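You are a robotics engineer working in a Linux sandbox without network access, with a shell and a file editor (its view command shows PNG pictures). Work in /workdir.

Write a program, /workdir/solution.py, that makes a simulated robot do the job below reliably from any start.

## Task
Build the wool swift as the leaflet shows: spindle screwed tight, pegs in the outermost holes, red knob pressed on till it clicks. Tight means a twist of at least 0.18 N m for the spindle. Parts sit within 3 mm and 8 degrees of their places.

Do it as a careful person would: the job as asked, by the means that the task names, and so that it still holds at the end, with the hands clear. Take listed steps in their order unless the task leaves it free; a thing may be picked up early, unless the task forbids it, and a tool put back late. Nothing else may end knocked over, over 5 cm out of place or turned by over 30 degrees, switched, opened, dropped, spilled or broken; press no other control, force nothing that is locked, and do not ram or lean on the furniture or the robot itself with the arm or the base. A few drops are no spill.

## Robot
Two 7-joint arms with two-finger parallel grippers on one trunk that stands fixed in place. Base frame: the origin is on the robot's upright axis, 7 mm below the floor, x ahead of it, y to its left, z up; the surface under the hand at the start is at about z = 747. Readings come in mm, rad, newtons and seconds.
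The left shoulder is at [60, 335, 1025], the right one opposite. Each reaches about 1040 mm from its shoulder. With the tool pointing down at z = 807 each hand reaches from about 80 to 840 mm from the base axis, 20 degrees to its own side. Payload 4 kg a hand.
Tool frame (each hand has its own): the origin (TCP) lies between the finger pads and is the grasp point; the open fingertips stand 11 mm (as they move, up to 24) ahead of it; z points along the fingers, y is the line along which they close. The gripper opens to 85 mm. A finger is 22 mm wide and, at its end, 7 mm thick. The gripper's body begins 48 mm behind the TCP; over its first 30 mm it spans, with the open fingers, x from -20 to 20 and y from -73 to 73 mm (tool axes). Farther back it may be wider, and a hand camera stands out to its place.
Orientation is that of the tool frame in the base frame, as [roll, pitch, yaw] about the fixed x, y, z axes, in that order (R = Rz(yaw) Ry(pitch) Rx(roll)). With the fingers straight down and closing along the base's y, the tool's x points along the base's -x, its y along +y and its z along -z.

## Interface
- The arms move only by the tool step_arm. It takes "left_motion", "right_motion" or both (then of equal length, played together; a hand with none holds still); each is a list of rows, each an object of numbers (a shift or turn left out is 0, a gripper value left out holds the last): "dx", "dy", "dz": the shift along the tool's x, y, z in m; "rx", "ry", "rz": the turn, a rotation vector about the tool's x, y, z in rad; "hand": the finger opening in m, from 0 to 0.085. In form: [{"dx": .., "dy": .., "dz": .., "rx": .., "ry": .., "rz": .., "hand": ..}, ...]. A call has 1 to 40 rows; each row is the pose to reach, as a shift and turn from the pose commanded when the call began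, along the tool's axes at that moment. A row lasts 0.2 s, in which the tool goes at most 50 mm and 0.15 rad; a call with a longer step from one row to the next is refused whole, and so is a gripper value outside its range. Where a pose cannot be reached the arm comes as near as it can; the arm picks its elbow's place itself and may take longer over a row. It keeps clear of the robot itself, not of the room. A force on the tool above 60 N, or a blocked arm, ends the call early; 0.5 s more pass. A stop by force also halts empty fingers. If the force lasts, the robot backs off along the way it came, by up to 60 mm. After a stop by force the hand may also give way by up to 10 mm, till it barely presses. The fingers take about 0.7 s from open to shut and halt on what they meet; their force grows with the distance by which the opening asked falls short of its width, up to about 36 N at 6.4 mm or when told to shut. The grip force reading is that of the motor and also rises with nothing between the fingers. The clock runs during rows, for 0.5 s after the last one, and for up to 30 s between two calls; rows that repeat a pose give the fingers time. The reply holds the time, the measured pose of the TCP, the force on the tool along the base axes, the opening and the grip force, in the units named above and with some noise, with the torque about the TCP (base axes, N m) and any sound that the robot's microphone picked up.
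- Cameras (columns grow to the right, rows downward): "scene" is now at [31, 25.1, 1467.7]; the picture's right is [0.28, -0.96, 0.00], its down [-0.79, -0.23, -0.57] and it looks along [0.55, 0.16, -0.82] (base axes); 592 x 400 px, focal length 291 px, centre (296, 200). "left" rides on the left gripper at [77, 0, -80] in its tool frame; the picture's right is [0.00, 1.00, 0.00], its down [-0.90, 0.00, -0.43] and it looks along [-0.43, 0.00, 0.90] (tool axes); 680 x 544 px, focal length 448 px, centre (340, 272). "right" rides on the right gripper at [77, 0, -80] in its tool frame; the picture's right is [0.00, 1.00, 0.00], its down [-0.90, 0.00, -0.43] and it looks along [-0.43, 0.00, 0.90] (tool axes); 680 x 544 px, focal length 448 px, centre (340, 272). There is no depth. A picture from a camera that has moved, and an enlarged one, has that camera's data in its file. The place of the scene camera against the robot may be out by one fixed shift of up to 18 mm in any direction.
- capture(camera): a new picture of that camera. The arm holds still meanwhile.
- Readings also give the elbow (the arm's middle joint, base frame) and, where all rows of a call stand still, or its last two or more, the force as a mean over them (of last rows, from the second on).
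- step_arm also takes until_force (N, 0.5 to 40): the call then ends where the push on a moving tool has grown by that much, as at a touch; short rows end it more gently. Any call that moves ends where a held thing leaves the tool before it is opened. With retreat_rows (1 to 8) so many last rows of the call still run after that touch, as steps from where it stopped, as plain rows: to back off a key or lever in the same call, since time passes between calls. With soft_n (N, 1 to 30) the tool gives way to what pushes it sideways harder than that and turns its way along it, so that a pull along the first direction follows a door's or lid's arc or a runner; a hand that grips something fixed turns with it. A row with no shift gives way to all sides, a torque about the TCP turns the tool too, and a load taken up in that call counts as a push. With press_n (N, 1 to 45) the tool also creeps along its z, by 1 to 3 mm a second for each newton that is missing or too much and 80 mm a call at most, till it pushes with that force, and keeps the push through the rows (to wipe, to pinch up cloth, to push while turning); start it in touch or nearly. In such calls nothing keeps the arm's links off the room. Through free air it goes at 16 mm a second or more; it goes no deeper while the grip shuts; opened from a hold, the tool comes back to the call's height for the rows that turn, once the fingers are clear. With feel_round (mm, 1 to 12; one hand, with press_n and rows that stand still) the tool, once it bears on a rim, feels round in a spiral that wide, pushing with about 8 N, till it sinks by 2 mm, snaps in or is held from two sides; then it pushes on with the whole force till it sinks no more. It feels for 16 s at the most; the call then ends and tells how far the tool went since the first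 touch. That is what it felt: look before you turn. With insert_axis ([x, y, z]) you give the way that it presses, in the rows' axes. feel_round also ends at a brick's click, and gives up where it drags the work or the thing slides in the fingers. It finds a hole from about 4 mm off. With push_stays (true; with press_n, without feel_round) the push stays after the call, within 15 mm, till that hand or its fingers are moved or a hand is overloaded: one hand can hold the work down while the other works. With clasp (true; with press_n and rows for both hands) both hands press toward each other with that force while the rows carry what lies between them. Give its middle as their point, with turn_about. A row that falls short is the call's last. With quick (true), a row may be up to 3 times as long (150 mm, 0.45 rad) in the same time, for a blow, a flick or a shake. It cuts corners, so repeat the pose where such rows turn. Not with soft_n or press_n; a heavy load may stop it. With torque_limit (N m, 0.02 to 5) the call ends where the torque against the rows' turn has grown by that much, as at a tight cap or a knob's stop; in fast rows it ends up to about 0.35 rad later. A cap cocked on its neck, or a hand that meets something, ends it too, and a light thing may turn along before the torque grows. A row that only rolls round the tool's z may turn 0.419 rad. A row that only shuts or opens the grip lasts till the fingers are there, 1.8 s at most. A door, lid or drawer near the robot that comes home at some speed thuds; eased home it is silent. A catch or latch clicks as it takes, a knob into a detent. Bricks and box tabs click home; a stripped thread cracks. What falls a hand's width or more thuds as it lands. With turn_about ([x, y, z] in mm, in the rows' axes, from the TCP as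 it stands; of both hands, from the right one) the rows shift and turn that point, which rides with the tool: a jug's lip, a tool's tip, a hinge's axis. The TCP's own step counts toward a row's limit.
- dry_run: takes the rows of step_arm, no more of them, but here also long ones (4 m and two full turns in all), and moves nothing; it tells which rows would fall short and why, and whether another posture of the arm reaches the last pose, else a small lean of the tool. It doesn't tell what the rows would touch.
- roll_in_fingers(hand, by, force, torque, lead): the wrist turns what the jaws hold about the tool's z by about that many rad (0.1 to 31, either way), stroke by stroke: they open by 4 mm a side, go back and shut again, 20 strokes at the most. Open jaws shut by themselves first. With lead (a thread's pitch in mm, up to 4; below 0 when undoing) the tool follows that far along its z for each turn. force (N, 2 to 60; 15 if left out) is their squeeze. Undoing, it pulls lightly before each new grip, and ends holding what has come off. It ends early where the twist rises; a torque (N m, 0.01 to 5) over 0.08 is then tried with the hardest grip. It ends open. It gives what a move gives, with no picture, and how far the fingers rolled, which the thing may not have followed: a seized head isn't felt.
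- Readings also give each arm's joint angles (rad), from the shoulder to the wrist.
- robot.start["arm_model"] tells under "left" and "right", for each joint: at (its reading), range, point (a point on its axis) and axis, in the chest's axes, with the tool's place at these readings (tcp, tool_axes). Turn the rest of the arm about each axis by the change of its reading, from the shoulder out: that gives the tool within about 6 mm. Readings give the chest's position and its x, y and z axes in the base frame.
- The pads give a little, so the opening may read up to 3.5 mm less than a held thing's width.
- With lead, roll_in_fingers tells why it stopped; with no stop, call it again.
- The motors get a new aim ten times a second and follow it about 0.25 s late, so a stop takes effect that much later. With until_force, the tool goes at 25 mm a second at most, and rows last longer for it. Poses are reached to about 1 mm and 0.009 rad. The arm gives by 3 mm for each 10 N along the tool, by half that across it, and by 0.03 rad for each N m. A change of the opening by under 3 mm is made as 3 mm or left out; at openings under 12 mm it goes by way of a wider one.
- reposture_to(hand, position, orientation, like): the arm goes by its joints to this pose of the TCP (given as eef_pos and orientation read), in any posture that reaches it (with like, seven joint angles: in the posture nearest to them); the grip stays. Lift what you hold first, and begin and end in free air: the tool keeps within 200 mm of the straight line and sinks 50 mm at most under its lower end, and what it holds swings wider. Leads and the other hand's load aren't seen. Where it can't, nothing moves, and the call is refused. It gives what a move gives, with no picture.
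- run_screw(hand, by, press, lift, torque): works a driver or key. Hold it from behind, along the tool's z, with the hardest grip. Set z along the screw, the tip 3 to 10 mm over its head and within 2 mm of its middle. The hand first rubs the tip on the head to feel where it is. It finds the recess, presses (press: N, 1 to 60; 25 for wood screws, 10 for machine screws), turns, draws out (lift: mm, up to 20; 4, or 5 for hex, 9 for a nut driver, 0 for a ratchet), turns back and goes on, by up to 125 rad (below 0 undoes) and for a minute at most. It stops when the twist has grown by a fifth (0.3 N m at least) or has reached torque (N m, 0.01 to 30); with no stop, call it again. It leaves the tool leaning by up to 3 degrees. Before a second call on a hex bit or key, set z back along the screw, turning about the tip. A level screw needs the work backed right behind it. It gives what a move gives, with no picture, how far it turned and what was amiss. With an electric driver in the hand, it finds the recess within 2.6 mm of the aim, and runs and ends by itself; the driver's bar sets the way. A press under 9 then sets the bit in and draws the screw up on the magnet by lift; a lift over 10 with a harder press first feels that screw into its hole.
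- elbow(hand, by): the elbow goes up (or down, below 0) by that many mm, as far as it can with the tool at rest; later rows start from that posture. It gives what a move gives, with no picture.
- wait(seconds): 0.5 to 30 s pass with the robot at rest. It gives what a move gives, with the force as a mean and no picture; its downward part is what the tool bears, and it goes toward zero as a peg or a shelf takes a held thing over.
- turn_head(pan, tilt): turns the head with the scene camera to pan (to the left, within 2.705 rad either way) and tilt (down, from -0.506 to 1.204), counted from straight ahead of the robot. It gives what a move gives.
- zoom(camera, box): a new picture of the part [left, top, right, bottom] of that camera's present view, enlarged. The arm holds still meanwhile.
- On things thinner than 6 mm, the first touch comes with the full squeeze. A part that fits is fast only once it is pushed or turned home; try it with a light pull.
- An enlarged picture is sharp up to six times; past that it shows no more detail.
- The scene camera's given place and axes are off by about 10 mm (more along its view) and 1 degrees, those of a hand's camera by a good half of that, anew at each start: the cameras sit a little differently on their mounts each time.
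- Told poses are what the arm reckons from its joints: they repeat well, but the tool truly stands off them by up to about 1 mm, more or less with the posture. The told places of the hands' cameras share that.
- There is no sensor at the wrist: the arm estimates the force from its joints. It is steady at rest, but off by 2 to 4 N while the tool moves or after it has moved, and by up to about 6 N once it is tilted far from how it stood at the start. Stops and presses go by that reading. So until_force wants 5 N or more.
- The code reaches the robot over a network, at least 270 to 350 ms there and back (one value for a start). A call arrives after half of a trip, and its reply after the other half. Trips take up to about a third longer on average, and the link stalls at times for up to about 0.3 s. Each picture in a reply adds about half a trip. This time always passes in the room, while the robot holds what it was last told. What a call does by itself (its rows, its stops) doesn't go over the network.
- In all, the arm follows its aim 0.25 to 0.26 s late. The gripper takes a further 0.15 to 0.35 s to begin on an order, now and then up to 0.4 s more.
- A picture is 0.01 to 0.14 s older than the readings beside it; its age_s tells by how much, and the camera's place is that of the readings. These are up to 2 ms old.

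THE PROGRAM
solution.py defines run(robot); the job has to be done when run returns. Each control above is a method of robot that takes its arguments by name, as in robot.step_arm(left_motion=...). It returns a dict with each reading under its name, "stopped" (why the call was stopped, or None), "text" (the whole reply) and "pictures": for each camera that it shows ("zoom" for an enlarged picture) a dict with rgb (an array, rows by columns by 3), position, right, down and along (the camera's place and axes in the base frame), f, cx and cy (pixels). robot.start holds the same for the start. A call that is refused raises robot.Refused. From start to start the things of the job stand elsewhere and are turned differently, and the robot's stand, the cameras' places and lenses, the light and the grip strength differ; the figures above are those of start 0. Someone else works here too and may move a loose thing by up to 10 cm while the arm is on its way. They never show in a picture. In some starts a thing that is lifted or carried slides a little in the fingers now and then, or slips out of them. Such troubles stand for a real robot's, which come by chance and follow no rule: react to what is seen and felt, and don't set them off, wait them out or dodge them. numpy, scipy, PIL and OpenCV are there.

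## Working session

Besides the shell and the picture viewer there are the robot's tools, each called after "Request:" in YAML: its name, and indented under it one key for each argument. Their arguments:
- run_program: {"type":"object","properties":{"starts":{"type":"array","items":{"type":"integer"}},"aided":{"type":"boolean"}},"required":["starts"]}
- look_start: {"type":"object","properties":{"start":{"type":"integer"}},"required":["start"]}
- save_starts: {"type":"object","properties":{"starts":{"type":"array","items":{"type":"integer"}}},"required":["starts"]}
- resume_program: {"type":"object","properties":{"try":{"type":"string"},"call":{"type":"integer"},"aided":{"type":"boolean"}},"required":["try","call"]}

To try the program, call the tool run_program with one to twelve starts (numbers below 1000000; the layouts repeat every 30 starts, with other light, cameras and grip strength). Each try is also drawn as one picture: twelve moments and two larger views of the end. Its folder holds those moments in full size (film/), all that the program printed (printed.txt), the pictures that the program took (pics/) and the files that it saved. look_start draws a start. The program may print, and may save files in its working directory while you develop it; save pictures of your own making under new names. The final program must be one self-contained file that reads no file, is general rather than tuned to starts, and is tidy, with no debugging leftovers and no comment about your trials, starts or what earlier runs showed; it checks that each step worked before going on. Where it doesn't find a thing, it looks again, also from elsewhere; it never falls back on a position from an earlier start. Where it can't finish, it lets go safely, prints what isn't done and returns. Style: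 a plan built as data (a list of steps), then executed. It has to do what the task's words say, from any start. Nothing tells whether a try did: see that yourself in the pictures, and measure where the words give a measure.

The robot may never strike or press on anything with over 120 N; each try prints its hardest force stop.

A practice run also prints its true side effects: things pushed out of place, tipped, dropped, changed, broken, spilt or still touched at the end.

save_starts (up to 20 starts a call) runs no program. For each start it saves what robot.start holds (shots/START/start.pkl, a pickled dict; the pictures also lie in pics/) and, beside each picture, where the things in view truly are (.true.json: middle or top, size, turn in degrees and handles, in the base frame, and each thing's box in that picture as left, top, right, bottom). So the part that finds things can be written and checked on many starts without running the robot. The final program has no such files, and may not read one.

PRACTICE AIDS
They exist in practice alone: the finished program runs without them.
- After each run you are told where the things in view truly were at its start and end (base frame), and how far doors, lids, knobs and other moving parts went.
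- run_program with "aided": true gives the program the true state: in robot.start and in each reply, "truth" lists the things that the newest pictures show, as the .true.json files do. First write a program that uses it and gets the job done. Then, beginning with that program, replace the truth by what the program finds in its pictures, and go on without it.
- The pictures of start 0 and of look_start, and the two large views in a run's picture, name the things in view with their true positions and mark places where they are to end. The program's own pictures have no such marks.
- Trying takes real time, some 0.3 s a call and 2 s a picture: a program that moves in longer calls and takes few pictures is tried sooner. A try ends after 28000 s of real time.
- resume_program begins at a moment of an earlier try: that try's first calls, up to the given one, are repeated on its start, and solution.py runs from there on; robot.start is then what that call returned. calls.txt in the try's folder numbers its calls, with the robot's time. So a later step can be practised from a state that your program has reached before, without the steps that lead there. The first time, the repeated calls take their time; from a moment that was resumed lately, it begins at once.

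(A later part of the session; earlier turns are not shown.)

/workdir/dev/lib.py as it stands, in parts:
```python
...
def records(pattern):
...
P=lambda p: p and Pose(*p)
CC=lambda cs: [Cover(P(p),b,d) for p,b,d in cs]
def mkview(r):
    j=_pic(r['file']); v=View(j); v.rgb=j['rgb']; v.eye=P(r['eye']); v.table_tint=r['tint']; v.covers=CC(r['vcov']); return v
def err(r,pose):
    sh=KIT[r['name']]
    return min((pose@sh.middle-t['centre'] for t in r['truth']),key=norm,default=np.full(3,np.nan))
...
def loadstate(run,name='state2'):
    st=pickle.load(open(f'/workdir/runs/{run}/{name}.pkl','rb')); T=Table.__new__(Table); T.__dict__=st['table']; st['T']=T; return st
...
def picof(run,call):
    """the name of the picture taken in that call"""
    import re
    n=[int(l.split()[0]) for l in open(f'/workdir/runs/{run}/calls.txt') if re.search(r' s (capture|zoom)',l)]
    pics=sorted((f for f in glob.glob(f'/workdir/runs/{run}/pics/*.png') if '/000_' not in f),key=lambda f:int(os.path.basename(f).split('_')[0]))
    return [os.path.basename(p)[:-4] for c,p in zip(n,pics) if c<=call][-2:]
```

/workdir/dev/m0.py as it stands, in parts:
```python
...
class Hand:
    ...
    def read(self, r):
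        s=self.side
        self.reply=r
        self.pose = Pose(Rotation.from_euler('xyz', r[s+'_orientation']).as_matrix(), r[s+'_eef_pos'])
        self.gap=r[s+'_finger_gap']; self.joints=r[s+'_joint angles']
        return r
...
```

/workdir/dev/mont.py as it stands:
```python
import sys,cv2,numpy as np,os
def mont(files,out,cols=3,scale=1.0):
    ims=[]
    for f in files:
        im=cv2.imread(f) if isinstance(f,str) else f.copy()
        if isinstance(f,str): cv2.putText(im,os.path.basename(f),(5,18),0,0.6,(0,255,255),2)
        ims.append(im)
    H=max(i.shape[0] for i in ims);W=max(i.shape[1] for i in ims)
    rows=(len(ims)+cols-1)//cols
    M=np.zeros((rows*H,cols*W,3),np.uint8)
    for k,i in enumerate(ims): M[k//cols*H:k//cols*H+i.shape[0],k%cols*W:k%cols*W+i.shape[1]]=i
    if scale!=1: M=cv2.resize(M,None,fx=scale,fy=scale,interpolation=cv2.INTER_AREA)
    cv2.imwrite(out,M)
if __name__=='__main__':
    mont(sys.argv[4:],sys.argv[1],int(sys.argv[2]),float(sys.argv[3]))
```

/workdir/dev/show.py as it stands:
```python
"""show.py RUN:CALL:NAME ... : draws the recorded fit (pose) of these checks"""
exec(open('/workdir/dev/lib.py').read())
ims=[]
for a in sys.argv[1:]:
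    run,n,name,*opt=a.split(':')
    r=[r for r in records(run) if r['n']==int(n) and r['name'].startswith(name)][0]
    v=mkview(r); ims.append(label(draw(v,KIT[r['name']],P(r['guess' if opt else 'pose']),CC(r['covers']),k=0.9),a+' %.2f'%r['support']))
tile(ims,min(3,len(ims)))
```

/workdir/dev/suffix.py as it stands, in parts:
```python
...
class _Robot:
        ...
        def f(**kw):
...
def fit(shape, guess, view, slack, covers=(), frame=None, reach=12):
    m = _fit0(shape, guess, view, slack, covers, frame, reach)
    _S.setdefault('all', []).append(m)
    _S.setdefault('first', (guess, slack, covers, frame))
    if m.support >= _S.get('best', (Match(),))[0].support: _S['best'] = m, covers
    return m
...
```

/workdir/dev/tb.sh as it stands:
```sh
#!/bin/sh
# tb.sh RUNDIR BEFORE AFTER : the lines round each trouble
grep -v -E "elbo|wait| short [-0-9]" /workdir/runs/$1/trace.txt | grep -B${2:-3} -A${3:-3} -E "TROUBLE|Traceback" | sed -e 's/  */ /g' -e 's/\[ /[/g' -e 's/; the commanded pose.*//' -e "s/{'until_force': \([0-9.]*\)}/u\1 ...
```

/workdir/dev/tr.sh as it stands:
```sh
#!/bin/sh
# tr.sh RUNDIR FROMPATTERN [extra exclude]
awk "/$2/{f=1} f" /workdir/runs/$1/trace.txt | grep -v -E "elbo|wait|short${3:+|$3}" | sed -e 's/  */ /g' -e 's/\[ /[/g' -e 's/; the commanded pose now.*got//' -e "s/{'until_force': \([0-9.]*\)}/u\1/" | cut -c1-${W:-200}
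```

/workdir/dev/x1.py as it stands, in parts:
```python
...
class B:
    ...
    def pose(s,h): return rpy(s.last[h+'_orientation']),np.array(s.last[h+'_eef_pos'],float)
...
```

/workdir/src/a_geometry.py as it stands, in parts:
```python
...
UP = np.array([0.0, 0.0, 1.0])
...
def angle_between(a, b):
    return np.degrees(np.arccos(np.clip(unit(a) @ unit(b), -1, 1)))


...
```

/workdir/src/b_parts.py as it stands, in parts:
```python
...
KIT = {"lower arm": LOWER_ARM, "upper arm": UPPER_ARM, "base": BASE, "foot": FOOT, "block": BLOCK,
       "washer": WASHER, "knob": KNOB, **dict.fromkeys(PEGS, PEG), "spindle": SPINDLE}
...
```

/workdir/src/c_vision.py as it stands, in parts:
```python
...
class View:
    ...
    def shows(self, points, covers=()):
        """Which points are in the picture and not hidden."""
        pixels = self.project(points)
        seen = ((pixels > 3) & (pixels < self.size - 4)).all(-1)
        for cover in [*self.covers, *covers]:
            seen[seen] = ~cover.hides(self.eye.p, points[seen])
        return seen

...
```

```bash
cd /workdir && cat > dev/pics.py <<'E'
"""pics.py SCALE COLS RUN:CALL[:n] ... : the last (n) pictures taken up to that call"""
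exec(open('/workdir/dev/lib.py').read())
fs=[]
for a in sys.argv[3:]:
    run,c,*n=a.split(':'); fs+=[f'/workdir/runs/{run}/pics/{p}.png' for p in picof(run,int(c))[-int(n[0]) if n else -1:]]
print([os.path.basename(f) for f in fs]); mont(fs,'/workdir/tmp/m.png',int(sys.argv[2]),float(sys.argv[1]))
E
python dev/pics.py 0.7 3 037_start28:323:2 037_start28:345 037_start7:230:2 037_start27:355; W=130 dev/tr.sh 037_start28 "FAULT" "turn r" | head -16 | cut -c1-150; grep -E "see peg|examine peg" runs/037_start28/trace.txt | head -8 | cut -c1-150; sed -n '/^40[5-9] /p;/^41[0-4] /p' runs/037_start21/joints.txt
```

```text
['364_left.png', '367_left.png', '390_left.png', '261_right.png', '269_left.png', '405_right.png']
309 844 FAULT drop peg 1 [441.7 -201.9 829. ] h-92.6 t0.6
310 847 TROUBLE injected slip
323 873 examine peg 1 [442. -201.7 759.7] True [441.5 -201.9 741.6] h-92.6 t1.3 ERR [0.1 2.2 3.6] yaw 177 tilt 0
325 881 see block FAIL 0.95 [435.3 -311.1 739.7] h-95.0 t0.0 d [0. -1.1 -0. ] [0. 0. 0.1] ERR [0.3 -0.1 -1.3]
331 894 examine block [435.3 -310.1 759.7] True [435.9 -310.5 741.2] h85.1 t2.4 ERR [0.8 0.1 0.2] yaw -95 tilt 0
334 901 see base ok 0.99 [439. 48.5 739.7] h75.1 t0.0 d [0.5 2.7 0.4] [0. 0. 0.1] ERR [0. 2.5 1.7]
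334 901 examine base [438.5 45.8 759.7] True [439. 48.5 739.7] h75.1 t0.0 ERR [0. 2.5 1.7] yaw 75 tilt 0
336 905 see block ok 0.96 [435.9 -309.9 739.7] h85.2 t0.0 d [0.1 0.6 -1.5] [-2.4 0.3 0.1] ERR [0.9 1.1 -1.3]
336 905 see peg 2 FAIL 0.00 [458. -345.8 745.7] h85.2 t0.6 d [0. 0. 0.] [0. 0. 0.] 
336 905 see peg 3 FAIL 0.00 [408.1 -341.7 745.7] h85.2 t0.9 d [0. 0. 0.] [0. 0. 0.] 
336 905 see peg 4 FAIL 0.00 [358.3 -337.5 745.7] h85.2 t0.9 d [0. 0. 0.] [0. 0. 0.] 
338 908 see peg 2 FAIL 0.00 [458. -345.8 745.7] h85.2 t0.6 d [0. 0. 0.] [0. 0. 0.] 
345 921 examine peg 2 [458.2 -346.4 759.7] False ERR [-4.8 -67.4 1.7] yaw 175 tilt 0
360 947 examine peg 2 [553. -308.1 748.7] False ERR [-4.8 -67.4 1.7] yaw 175 tilt 0
365 963 examine peg 2 [752.6 63.6 748.7] False ERR [-4.8 -67.4 1.7] yaw 175 tilt 0
378 1001 examine peg 2 [797. -562.2 748.7] False ERR [-4.8 -67.4 1.7] yaw 175 tilt 0
57 130   see peg 1  ok 0.98 [ 363.6 -269.6  745.7] h-95.1 t0.4 d [-0. -0.  0.] [-0.4  0.1 -0. ] ERR [-0.3 -0.3  1.7]
57 130   see peg 2  ok 0.99 [ 413.4 -274.1  745.7] h-95.1 t0.6 d [ 0.  -0.1  0. ] [-0.5 -0.2 -0. ] ERR [-0.8  0.5  1.7]
57 130   see peg 3  ok 0.85 [ 463.3 -278.5  745.7] h-95.1 t0.9 d [ 0.1 -0.1  0. ] [-0.6 -0.7  0. ] ERR [-0.4  0.1  1.7]
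57 130   see peg 4  ok 0.95 [ 513.1 -282.9  745.7] h-95.1 t0.9 d [ 0.1 -0.1 -0. ] [-0.5 -0.8  0. ] ERR [-0.7  0.6  1.7]
304 831   see peg 1  ok 0.69 [ 363.4 -269.6  745.7] h-95.1 t1.5 d [-0.1  0.  -0. ] [-0.   1.3 -0. ] ERR [ 0.8 -0.2  1.7]
323 873  examine peg 1 [ 442.  -201.7  759.7] True [ 441.5 -201.9  741.6] h-92.6 t1.3 ERR [0.1 2.2 3.6] yaw 177 tilt 0
336 905   see peg 2  FAIL 0.00 [ 458.  -345.8  745.7] h85.2 t0.6 d [0. 0. 0.] [0. 0. 0.] 
336 905   see peg 3  FAIL 0.00 [ 408.1 -341.7  745.7] h85.2 t0.9 d [0. 0. 0.] [0. 0. 0.] 
405 step_arm r -26 7 -8 123 2 50 40 | 338 -424 934 | 102 -356 1443
406 wait r -26 7 -8 123 2 50 40 | 338 -424 934 | 102 -356 1443
407 wait r -26 7 -8 123 2 50 40 | 338 -424 934 | 102 -356 1443
408 step_arm l 34 33 0 106 0 41 27 | 422 85 834 | 253 209 1379
409 step_arm l 33 26 -1 100 0 54 27 | 422 85 909 | 216 234 1404
410 step_arm r -26 7 -8 123 2 50 40 | 338 -424 934 | 102 -356 1443
411 step_arm r -26 1 -7 113 0 66 41 | 338 -423 1009 | 61 -337 1446
412 step_arm l -19 19 7 89 -3 72 117 | 458 510 1018 | 187 381 1423
413 wait r -26 1 -7 113 0 66 41 | 338 -423 1009 | 62 -337 1446
414 wait r -26 1 -7 113 0 66 41 | 338 -423 1009 | 62 -337 1446
```

View /workdir/tmp/m.png

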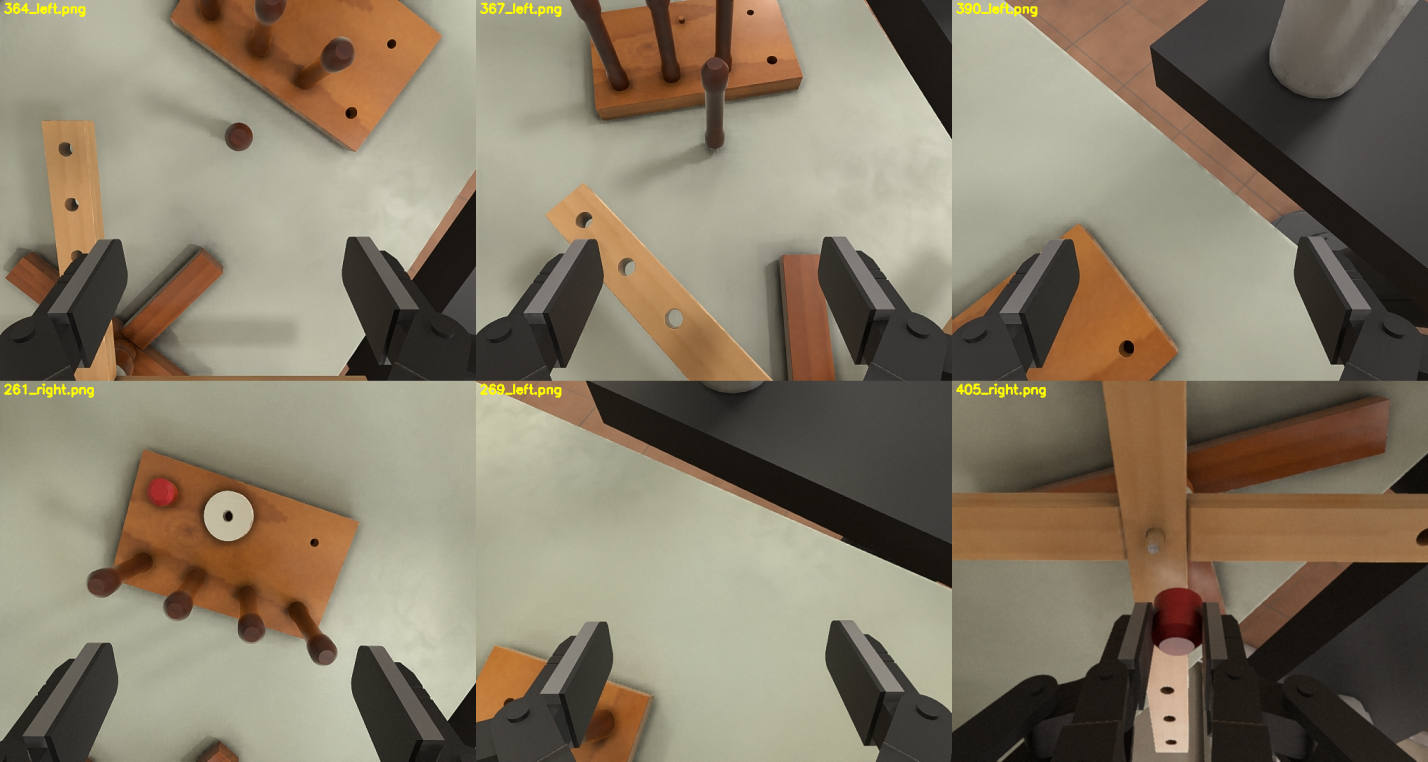

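```bash
cd /workdir && W=135; export W; dev/tb.sh 037_start7 3 0 | head -5; dev/tb.sh 037_start16 4 2 | head -7; dev/tb.sh 037_start19 2 0 | grep -v "^--" | grep -v TROUBLE | head -24; grep -E "examine (upper|foot|spindle)" runs/037_start19/trace.txt runs/037_start7/trace.txt | sed 's/  */ /g' | cut -c10-150
```

```text
110 240 STEP screw the spindle in tight cpu 40
110 240 pick spindle
114 247 see spindle FAIL 0.00 [269.2 -322.1 772.9] h43.3 t89.8 d [3.3 3.1 5.9] [0. 0. 0.] 
114 247 TROUBLE the spindle is not where it was
--
138 314 pick spindle
143 328 see spindle ok 0.86 [610.2 -366.5 749.7] h89.8 t86.2 d [0.4 -0.4 -1.6] [-0. -0.3 0.4] ERR [1.6 -0.6 1.6]
145 334 step r [656.6, -366.2, 764.9] F [0.8, 1.2, 0.2] g 46.4 u8 
146 336 step r [656.6, -366.3, 765.2] F [0.8, 1.2, 0.3] g 0.0 
146 336 TROUBLE the right fingers did not close on the part
153 349 see block ok 1.00 [575. -261.4 733.1] h-88.8 t0.0 d [0.6 1.1 -0. ] [0. 0. -0.] ERR [1. -0.4 -1.9]
153 349 examine block [574.4 -262.5 753.1] True [575. -261.4 733.1] h-88.8 t0.0 ERR [1. -0.4 -1.9] yaw -89 tilt 0
120 267 inserted [492. 84. 779.2] h-45.4 t1.7 [0.4 5.1]
126 279 see base FAIL 0.60 [533. 50.4 748.5] h44.2 t0.0 d [2.2 5.6 -0.1] [0. 0. -0.6] ERR [3. 5.4 2.5]
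145 313 see peg 4 ok 0.91 [664.3 -266.7 754.6] h-79.5 t1.4 d [0. 0. 0.] [0.2 -0.2 0. ] ERR [-0.1 0.1 2.6]
147 319 see base FAIL 0.63 [528.8 39.7 748.5] h44.3 t0.0 d [-3.1 -5.3 -0.2] [0. 0. -0.3] ERR [-1.2 -5.3 2.5]
231 527 see spindle HELD ok 0.76 [532.5 26.5 792.2] h-0.3 t42.4 d [0. 0. 0.4] [-0. -0.2 0. ] ERR [-0.7 2.5 2.1]
231 527 see base FAIL 0.62 [532. 48.4 748.1] h44.5 t0.0 d [-0.4 4.1 -0.5] [0. 0. -0.1] ERR [2. 3.4 2.1]
254 594 see spindle HELD ok 0.67 [532. 27.9 792.4] h-0.5 t42.3 d [-0.1 -0.1 0.2] [0. -0.2 -0. ] ERR [-0.3 2. 2.4]
254 594 see base FAIL 0.62 [532. 48.6 748.2] h44.4 t0.0 d [0.5 2.8 -0.4] [0. 0. -0.2] ERR [2. 3.6 2.2]
403 1082 pick upper arm
405 1087 see upper arm FAIL 0.62 [741.6 344.1 748.5] h177.6 t0.0 d [1.8 -0.9 -0.1] [0. 0. -0.1] ERR [3.6 -0.9 2.5]
418 1111 pick upper arm
421 1118 see upper arm FAIL 0.61 [741.6 344.2 748.6] h177.6 t0.0 d [1.7 -0.8 -0.1] [0. 0. -0.1] ERR [3.6 -0.8 2.6]
436 1152 pick upper arm
439 1160 see upper arm FAIL 0.60 [743.3 344.5 748.6] h177.7 t0.0 d [3.4 -0.3 -0. ] [0. 0. 0.] ERR [5.3 -0.5 2.6]
455 1196 pick upper arm
459 1204 see upper arm FAIL 0.60 [743.6 344.3 748.6] h177.7 t0.0 d [3.7 -0.5 -0. ] [0. 0. 0.] ERR [5.6 -0.7 2.6]
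516 1320 FAULT drop knob [671.2 -332.6 870. ] h-79.4 t0.1
517 1322 step r [671.2, -332.6, 897.8] F [4.3, -0.7, 0.7] g 0.0 ['heard: thud']
start19/trace.txt:38 73 examine upper arm [745. 329.9 757.9] True [738.8 343.6 746. ] h177.7 t0.6 ERR [ 0.8 -1.3 0. ] yaw -2 tilt 180
start19/trace.txt:52 109 examine foot [707.9 422.4 750.7] True [691.3 430.4 745.6] h6.2 t1.2 ERR [ 1.2 -1.4 -0.4] yaw -174 tilt 0
start19/trace.txt:77 162 examine spindle [741.6 -98.2 767.3] True [703.1 -77.6 766.1] h59.0 t87.9 ERR [ 1.2 -0.5 3.8] yaw 59 tilt 90
start19/trace.txt:134 296 examine spindle [ 741.2 -100.5 768.6] True [703.4 -77.2 766.1] h58.8 t87.8 ERR [ 1.5 -0.2 3.8] yaw 59 tilt 90
start19/trace.txt:138 302 examine foot [530.9 44.8 768.6] True [531.9 45.9 748.6] h-45.4 t0.0 ERR [1.9 0.9 2.6] yaw 135 tilt 0
start19/trace.txt:142 307 examine upper arm [738.8 343.7 768.6] True [739.5 344.6 748.6] h177.9 t0.0 ERR [ 1.5 -0.4 2.6] yaw -2 tilt 180
start19/trace.txt:154 335 examine upper arm [739.5 344.6 768.6] True [739.7 344.6 748.6] h177.7 t0.0 ERR [ 1.7 -0.4 2.6] yaw -2 tilt 180
start19/trace.txt:174 393 examine foot [531.9 45.9 768.6] True [530.7 44.8 748.6] h-45.5 t0.0 ERR [ 0.7 -0.2 2.6] yaw 135 tilt 0
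start19/trace.txt:186 420 examine spindle [ 741.5 -100.2 768.6] True [702.9 -77.2 766.9] h58.7 t87.5 ERR [ 0.9 -0.2 4.9] yaw 59 tilt 90
start19/trace.txt:240 556 examine upper arm [739.7 344.6 768.6] True [739.7 345.2 748.6] h178.0 t0.0 ERR [1.7 0.2 2.6] yaw -2 tilt 180
start19/trace.txt:276 646 examine upper arm [739.7 345.2 768.6] True [739.8 345. 748.6] h177.7 t0.0 ERR [ 1.8 -0. 2.6] yaw -2 tilt 180
start19/trace.txt:285 674 examine spindle [ 670.1 -151.1 768.6] True [ 702.1 -181.7 767.1] h-134.3 t89.6 ERR [0.3 0.3 3.4] yaw -135 tilt 90
start19/trace.txt:409 1094 examine upper arm [739.8 345. 768.6] True [739.9 344.9 748.6] h177.7 t0.0 ERR [ 1.9 -0.1 2.6] yaw -2 tilt 180
start19/trace.txt:429 1141 examine upper arm [739.9 344.9 768.6] True [739.9 344.7 748.6] h177.7 t0.0 ERR [ 1.9 -0.3 2.6] yaw -2 tilt 180
start19/trace.txt:448 1185 examine upper arm [739.9 344.7 768.6] True [740. 344.8 748.6] h177.7 t0.0 ERR [ 2. -0.2 2.6] yaw -2 tilt 180
start19/trace.txt:466 1217 examine upper arm [740. 344.8 768.6] True [740.1 344.6 748.6] h177.7 t0.0 ERR [ 2.1 -0.4 2.6] yaw -2 tilt 180
start7/trace.txt:33 62 examine upper arm [547.9 508.4 754. ] True [544.1 505.7 749.2] h3.0 t0.1 ERR [ 0.1 -0.3 0.2] yaw 3 tilt 180
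start7/trace.txt:46 98 examine foot [412.1 261.9 755.6] True [407.7 258.7 749.7] h174.9 t0.5 ERR [-0.3 0.6 0.7] yaw 175 tilt 0
start7/trace.txt:67 139 examine spindle [ 295.7 -358. 768.2] True [ 265.9 -325.2 767.1] h43.3 t89.8 ERR [-0.5 -0.6 -1.1] yaw 44 tilt 90
start7/trace.txt:129 277 examine upper arm [544.1 505.7 769.6] True [544.2 506. 749.6] h2.9 t0.0 ERR [0.2 0. 0.6] yaw 3 tilt 180
start7/trace.txt:136 290 examine spindle [ 296.5 -357.6 769.6] True [ 325.6 -365.4 765.6] h-9.3 t88.4 ERR [-0.7 -0.2 -1.2] yaw 171 tilt 90
```

```bash
cd /workdir && W=150 dev/tr.sh 037_start19 STEP "turn r|see peg" | head -12; cat > tmp/w.py <<'E'
exec(open('dev/lib.py').read())
import re
st=loadstate('037_start19')
for m,t,_ in st['hands']:
    m=np.array(m); print(np.c_[m[:,:3],np.degrees(m[:,3:])] if len(m) else None)
# table error and per-hand mean errors in all aided runs
for d in sorted(glob.glob('runs/03[457]*/state2.pkl')):
    run=d.split('/')[1]; L=open(f'runs/{run}/trace.txt').read()
    z=[float(x.split()[-1]) for x in re.findall(r'examine (?:\w+ arm|base|foot|block) .*?True.*?ERR \[(.*?) *\]',L)[:5]]
    R=list(records(run)); s={h:np.mean([r['support'] for r in R if r['file'].endswith(h+'.png') and not KIT[r['name']].is_round]) for h in('left','right')}
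    print(run,z,np.median(z),[len(h[0]) for h in loadstate(run)['hands']],'%.2f %.2f'%tuple(s.values()))
E
python tmp/w.py; grep "examine spindle" runs/037_start16/trace.txt | cut -c1-150; python dev/show.py 037_start19:126:base 037_start19:231:base 037_start19:405:upper
```

```text
4 3 STEP find the parts cpu 0
30 52 examine lower arm [674.7 231.7 760.5] True [669.7 248.8 749.2] h7.1 t0.4 ERR [1.7 0.8 3.2] yaw 7 tilt 0
38 73 examine upper arm [745. 329.9 757.9] True [738.8 343.6 746. ] h177.7 t0.6 ERR [0.8 -1.3 0. ] yaw -2 tilt 180
46 92 examine base [560.5 -61.9 756.6] True [547.1 -40. 748.6] h91.6 t0.1 ERR [1.1 1. 2.6] yaw -89 tilt 0
52 109 examine foot [707.9 422.4 750.7] True [691.3 430.4 745.6] h6.2 t1.2 ERR [1.2 -1.4 -0.4] yaw -174 tilt 0
58 128 examine block [603.1 -336.2 767. ] True [595.9 -315.3 749.3] h100.6 t1.8 ERR [0.8 0. 0.3] yaw -80 tilt 0
61 134 see block ok 0.80 [596.5 -315.2 748.6] h100.5 t0.0 d [0.6 0. -0.7] [1.8 0.6 -0. ] ERR [1.5 -0.2 -0.4]
61 134 see washer ok 1.00 [607. -343.9 768.6] h-79.5 t0.0 d [-0.1 0.9 -0. ] [0. 0. 0.] ERR [1. -0.9 3.1]
61 134 see knob ok 1.00 [672.9 -331.7 768.6] h-79.5 t0.0 d [-0.1 0.8 -0. ] [0. 0. 0.] ERR [0.9 -0.7 2.6]
77 162 examine spindle [741.6 -98.2 767.3] True [703.1 -77.6 766.1] h59.0 t87.9 ERR [1.2 -0.5 3.8] yaw 59 tilt 90
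77 162 STEP lay the base where there is room cpu 36
77 162 site [530. 45. 748.6] h45.0 t0.0 [] table 748.6 [6, 7] [0.6 23.1 -17.1]
[[ 2.89  1.66  9.95 -0.19  0.33  0.22]
 [ 2.86  1.43 10.04 -0.33  0.35  0.26]
 [ 2.84  1.33 10.15 -0.37  0.35  0.23]
 [ 2.81  1.26 10.15 -0.42  0.36  0.23]
 [ 2.86  1.27 10.14 -0.42  0.34  0.23]
 [ 2.91  1.22 10.19 -0.44  0.33  0.25]]
[[ 4.08  9.3  -6.81 -0.24  0.06  0.41]
 [ 4.22  8.91 -6.71 -0.46 -0.01  0.43]
 [ 4.24  8.82 -6.59 -0.47 -0.01  0.48]
 [ 4.11  8.65 -6.56 -0.56  0.02  0.46]
 [ 4.22  8.65 -6.58 -0.56 -0.    0.46]
 [ 4.23  8.54 -6.57 -0.64 -0.    0.45]
 [ 4.29  8.6  -6.53 -0.58 -0.03  0.49]]
034_start13 [-0.1, 0.1, 1.5, -2.4, -1.9] -0.1 [7, 7] 0.94 0.96
034_start3 [1.0, -0.6, 1.4, 1.3, -1.6] 1.0 [4, 7] 0.84 0.93
034_start9 [1.2, -0.9, 0.7, 1.0, -1.1] 0.7 [4, 7] 0.93 0.95
035_start10 [0.4, 0.5, 0.8, 0.9, -1.8] 0.5 [7, 6] 0.21 0.04
035_start11 [1.4, -1.5, -1.0, -0.6, -2.8] -1.0 [7, 6] 0.96 0.81
035_start14 [-1.9, 1.3, 1.7, 0.1, -2.5] 0.1 [7, 7] 0.95 0.95
035_start15 [1.3, -0.8, 2.4, 4.1, -1.5] 1.3 [4, 7] 0.87 0.93
035_start17 [-0.2, -0.6, 0.5, 0.1, -1.9] -0.2 [3, 7] 0.95 0.94
035_start18 [-0.2, -1.1, 0.4, 1.4, -2.5] -0.2 [4, 7] 0.92 0.92
035_start20 [-0.2, -1.1, -0.6, -0.2, -1.4] -0.6 [7, 7] 0.07 0.10
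035_start4 [-1.1, -0.5, 2.1, 1.0, -2.5] -0.5 [4, 7] 0.90 0.94
037_start16 [0.6, -0.1, 1.4, 1.2, -1.9] 0.6 [5, 7] 0.90 0.96
037_start19 [3.2, 0.0, 2.6, -0.4, 0.3] 0.3 [6, 7] 0.77 0.93
037_start21 [1.0, 0.5, 0.4, 2.7, -1.1] 0.5 [7, 5] 0.92 0.92
037_start27 [0.6, 1.1, 0.6, 0.7, -1.9] 0.6 [7, 7] 0.94 0.87
037_start28 [1.7, 3.4, 2.1, 1.6, -3.1] 1.7 [7, 5] 0.92 0.92
037_start7 [0.1, 0.2, 0.6, 0.7, -1.8] 0.2 [7, 7] 0.99 0.90
78 173  examine spindle [ 651.1 -364.1  751.8] True [ 609.8 -366.   751.3] h89.4 t86.6 ERR [ 1.2 -0.5  2.9] yaw 90 tilt 90
160 362  examine spindle [ 654.6 -366.6  753.1] True [ 535.9 -426.9  750.9] h116.2 t89.0 ERR [0.8 0.7 0.7] yaw 116 tilt 90
```

View /workdir/tmp/m.png

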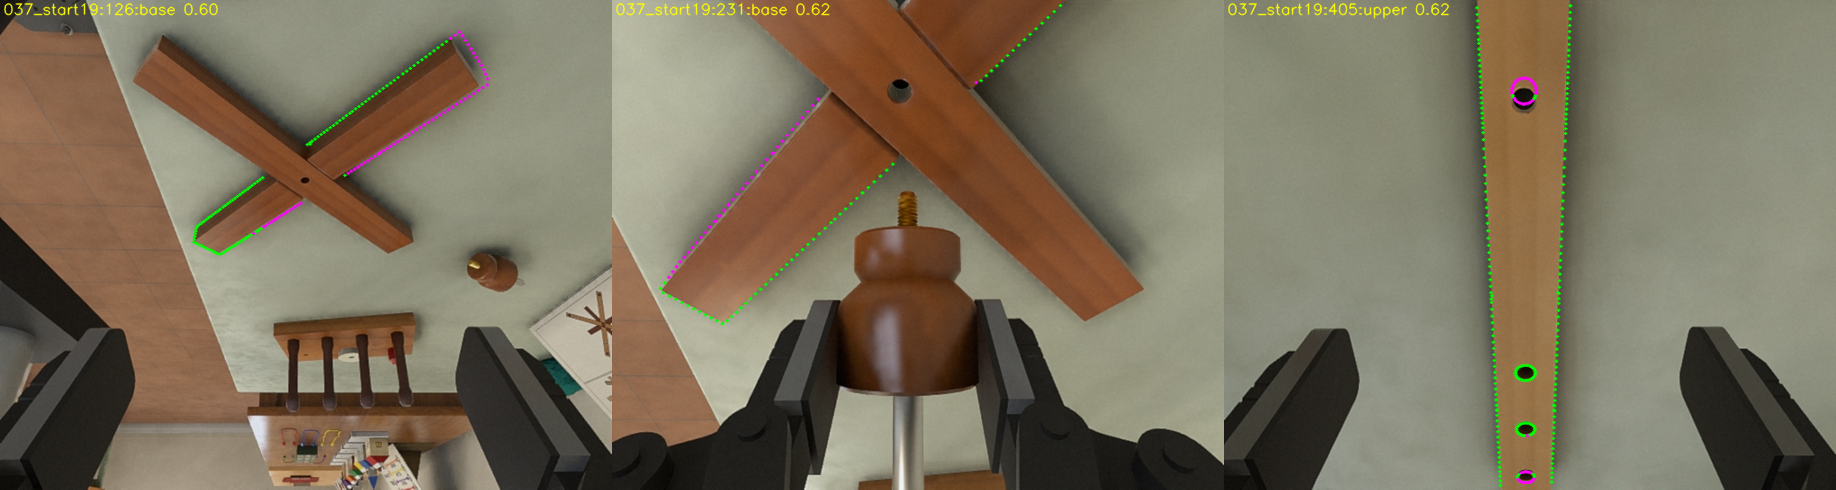

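```bash
cd /workdir && cat > tmp/w.py <<'E'
exec(open('dev/lib.py').read())
from multiprocessing import Pool
def one(run):
    out=[]
    for h in('left','right'):
        rows=[]
        for r in records(run):
            sh=KIT[r['name']]
            if not r['file'].endswith(h+'.png') or sh.is_round or r['name']=='block' or r['held'] or not r['truth'] or r['support']<.55: continue
            v=mkview(r); m=fit(sh,P(r['pose']),[v],(5,5,8,0,0,2),CC(r['covers']))
            if m.support>.85 and v.shows(m.pose@sh.skin).mean()>.55: rows.append((v.eye.p[2]-m.pose.p[2],err(r,m.pose)[2],angle_between(v.eye.z,-UP)))
        rows=np.array(rows).reshape(-1,3)
        s=''
        for lo,hi,a0,a1 in((0,230,0,35),(280,999,0,35),(0,999,42,90)):
            k=(rows[:,0]>lo)&(rows[:,0]<hi)&(rows[:,2]>a0)&(rows[:,2]<a1); s+=' %5.1f±%.1f(%d)'%(rows[k,1].mean(),rows[k,1].std(),k.sum()) if k.any() else '     -       '
        out.append(s)
    return run+' | '.join(out)
with Pool(2) as p:
    print('near / far / slanted z error, left | right')
    for l in p.imap(one,['037_start19','037_start28','037_start16','037_start21','037_start27','035_start15','035_start17','035_start18','034_start3','034_start9','034_start13']): print(l)
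E
export OMP_NUM_THREADS=1 OPENBLAS_NUM_THREADS=1; python tmp/w.py
```

```text
near / far / slanted z error, left | right
037_start19  -0.8±0.6(4)   0.7±0.9(15)  -1.0±1.0(4) |    0.7±0.5(3)   1.8±0.7(10)   0.4±1.4(5)
037_start28   0.3±0.7(4)   0.8±0.0(1)   0.1±0.5(6) |    0.7±0.0(1)   1.5±0.0(1)   0.1±0.5(6)
037_start16  -0.5±0.3(6)   0.3±0.2(6)  -0.7±0.5(7) |   -0.5±0.3(2)   0.8±0.0(1)  -0.8±1.3(5)
037_start21  -0.3±0.5(7)   0.7±0.1(4)  -0.7±0.9(5) |   -0.0±0.6(4)   0.6±0.0(2)  -1.0±0.8(5)
037_start27  -0.3±1.2(6)   0.5±0.1(3)  -1.2±0.6(5) |   -0.6±0.3(4)  -0.0±0.0(1)  -0.5±0.9(3)
035_start15   0.2±0.7(6)   0.1±0.2(6)  -0.7±0.5(5) |    0.1±0.6(4)   1.3±0.1(2)   0.1±0.9(9)
035_start17   0.5±0.4(7)   0.8±0.3(6)   0.2±0.8(7) |   -0.5±0.0(1)  -0.1±0.5(2)  -0.3±0.7(9)
035_start18   0.4±0.4(8)   0.2±0.1(3)   0.0±0.7(7) |   -0.6±0.3(3)   0.5±0.0(1)   0.0±0.3(7)
034_start3  -0.0±0.5(5)  -0.2±0.0(1)  -0.3±0.3(4) |   -0.6±0.4(3)   0.8±0.1(2)  -0.2±0.6(10)
034_start9   0.6±0.1(4)   0.6±0.2(4)   0.1±0.4(6) |    0.1±0.4(3)   1.1±0.1(2)  -0.0±1.0(3)
034_start13  -0.2±0.7(7)  -0.8±0.0(1)  -0.3±0.5(4) |   -1.1±0.9(2)     -         -1.2±0.7(5)
```

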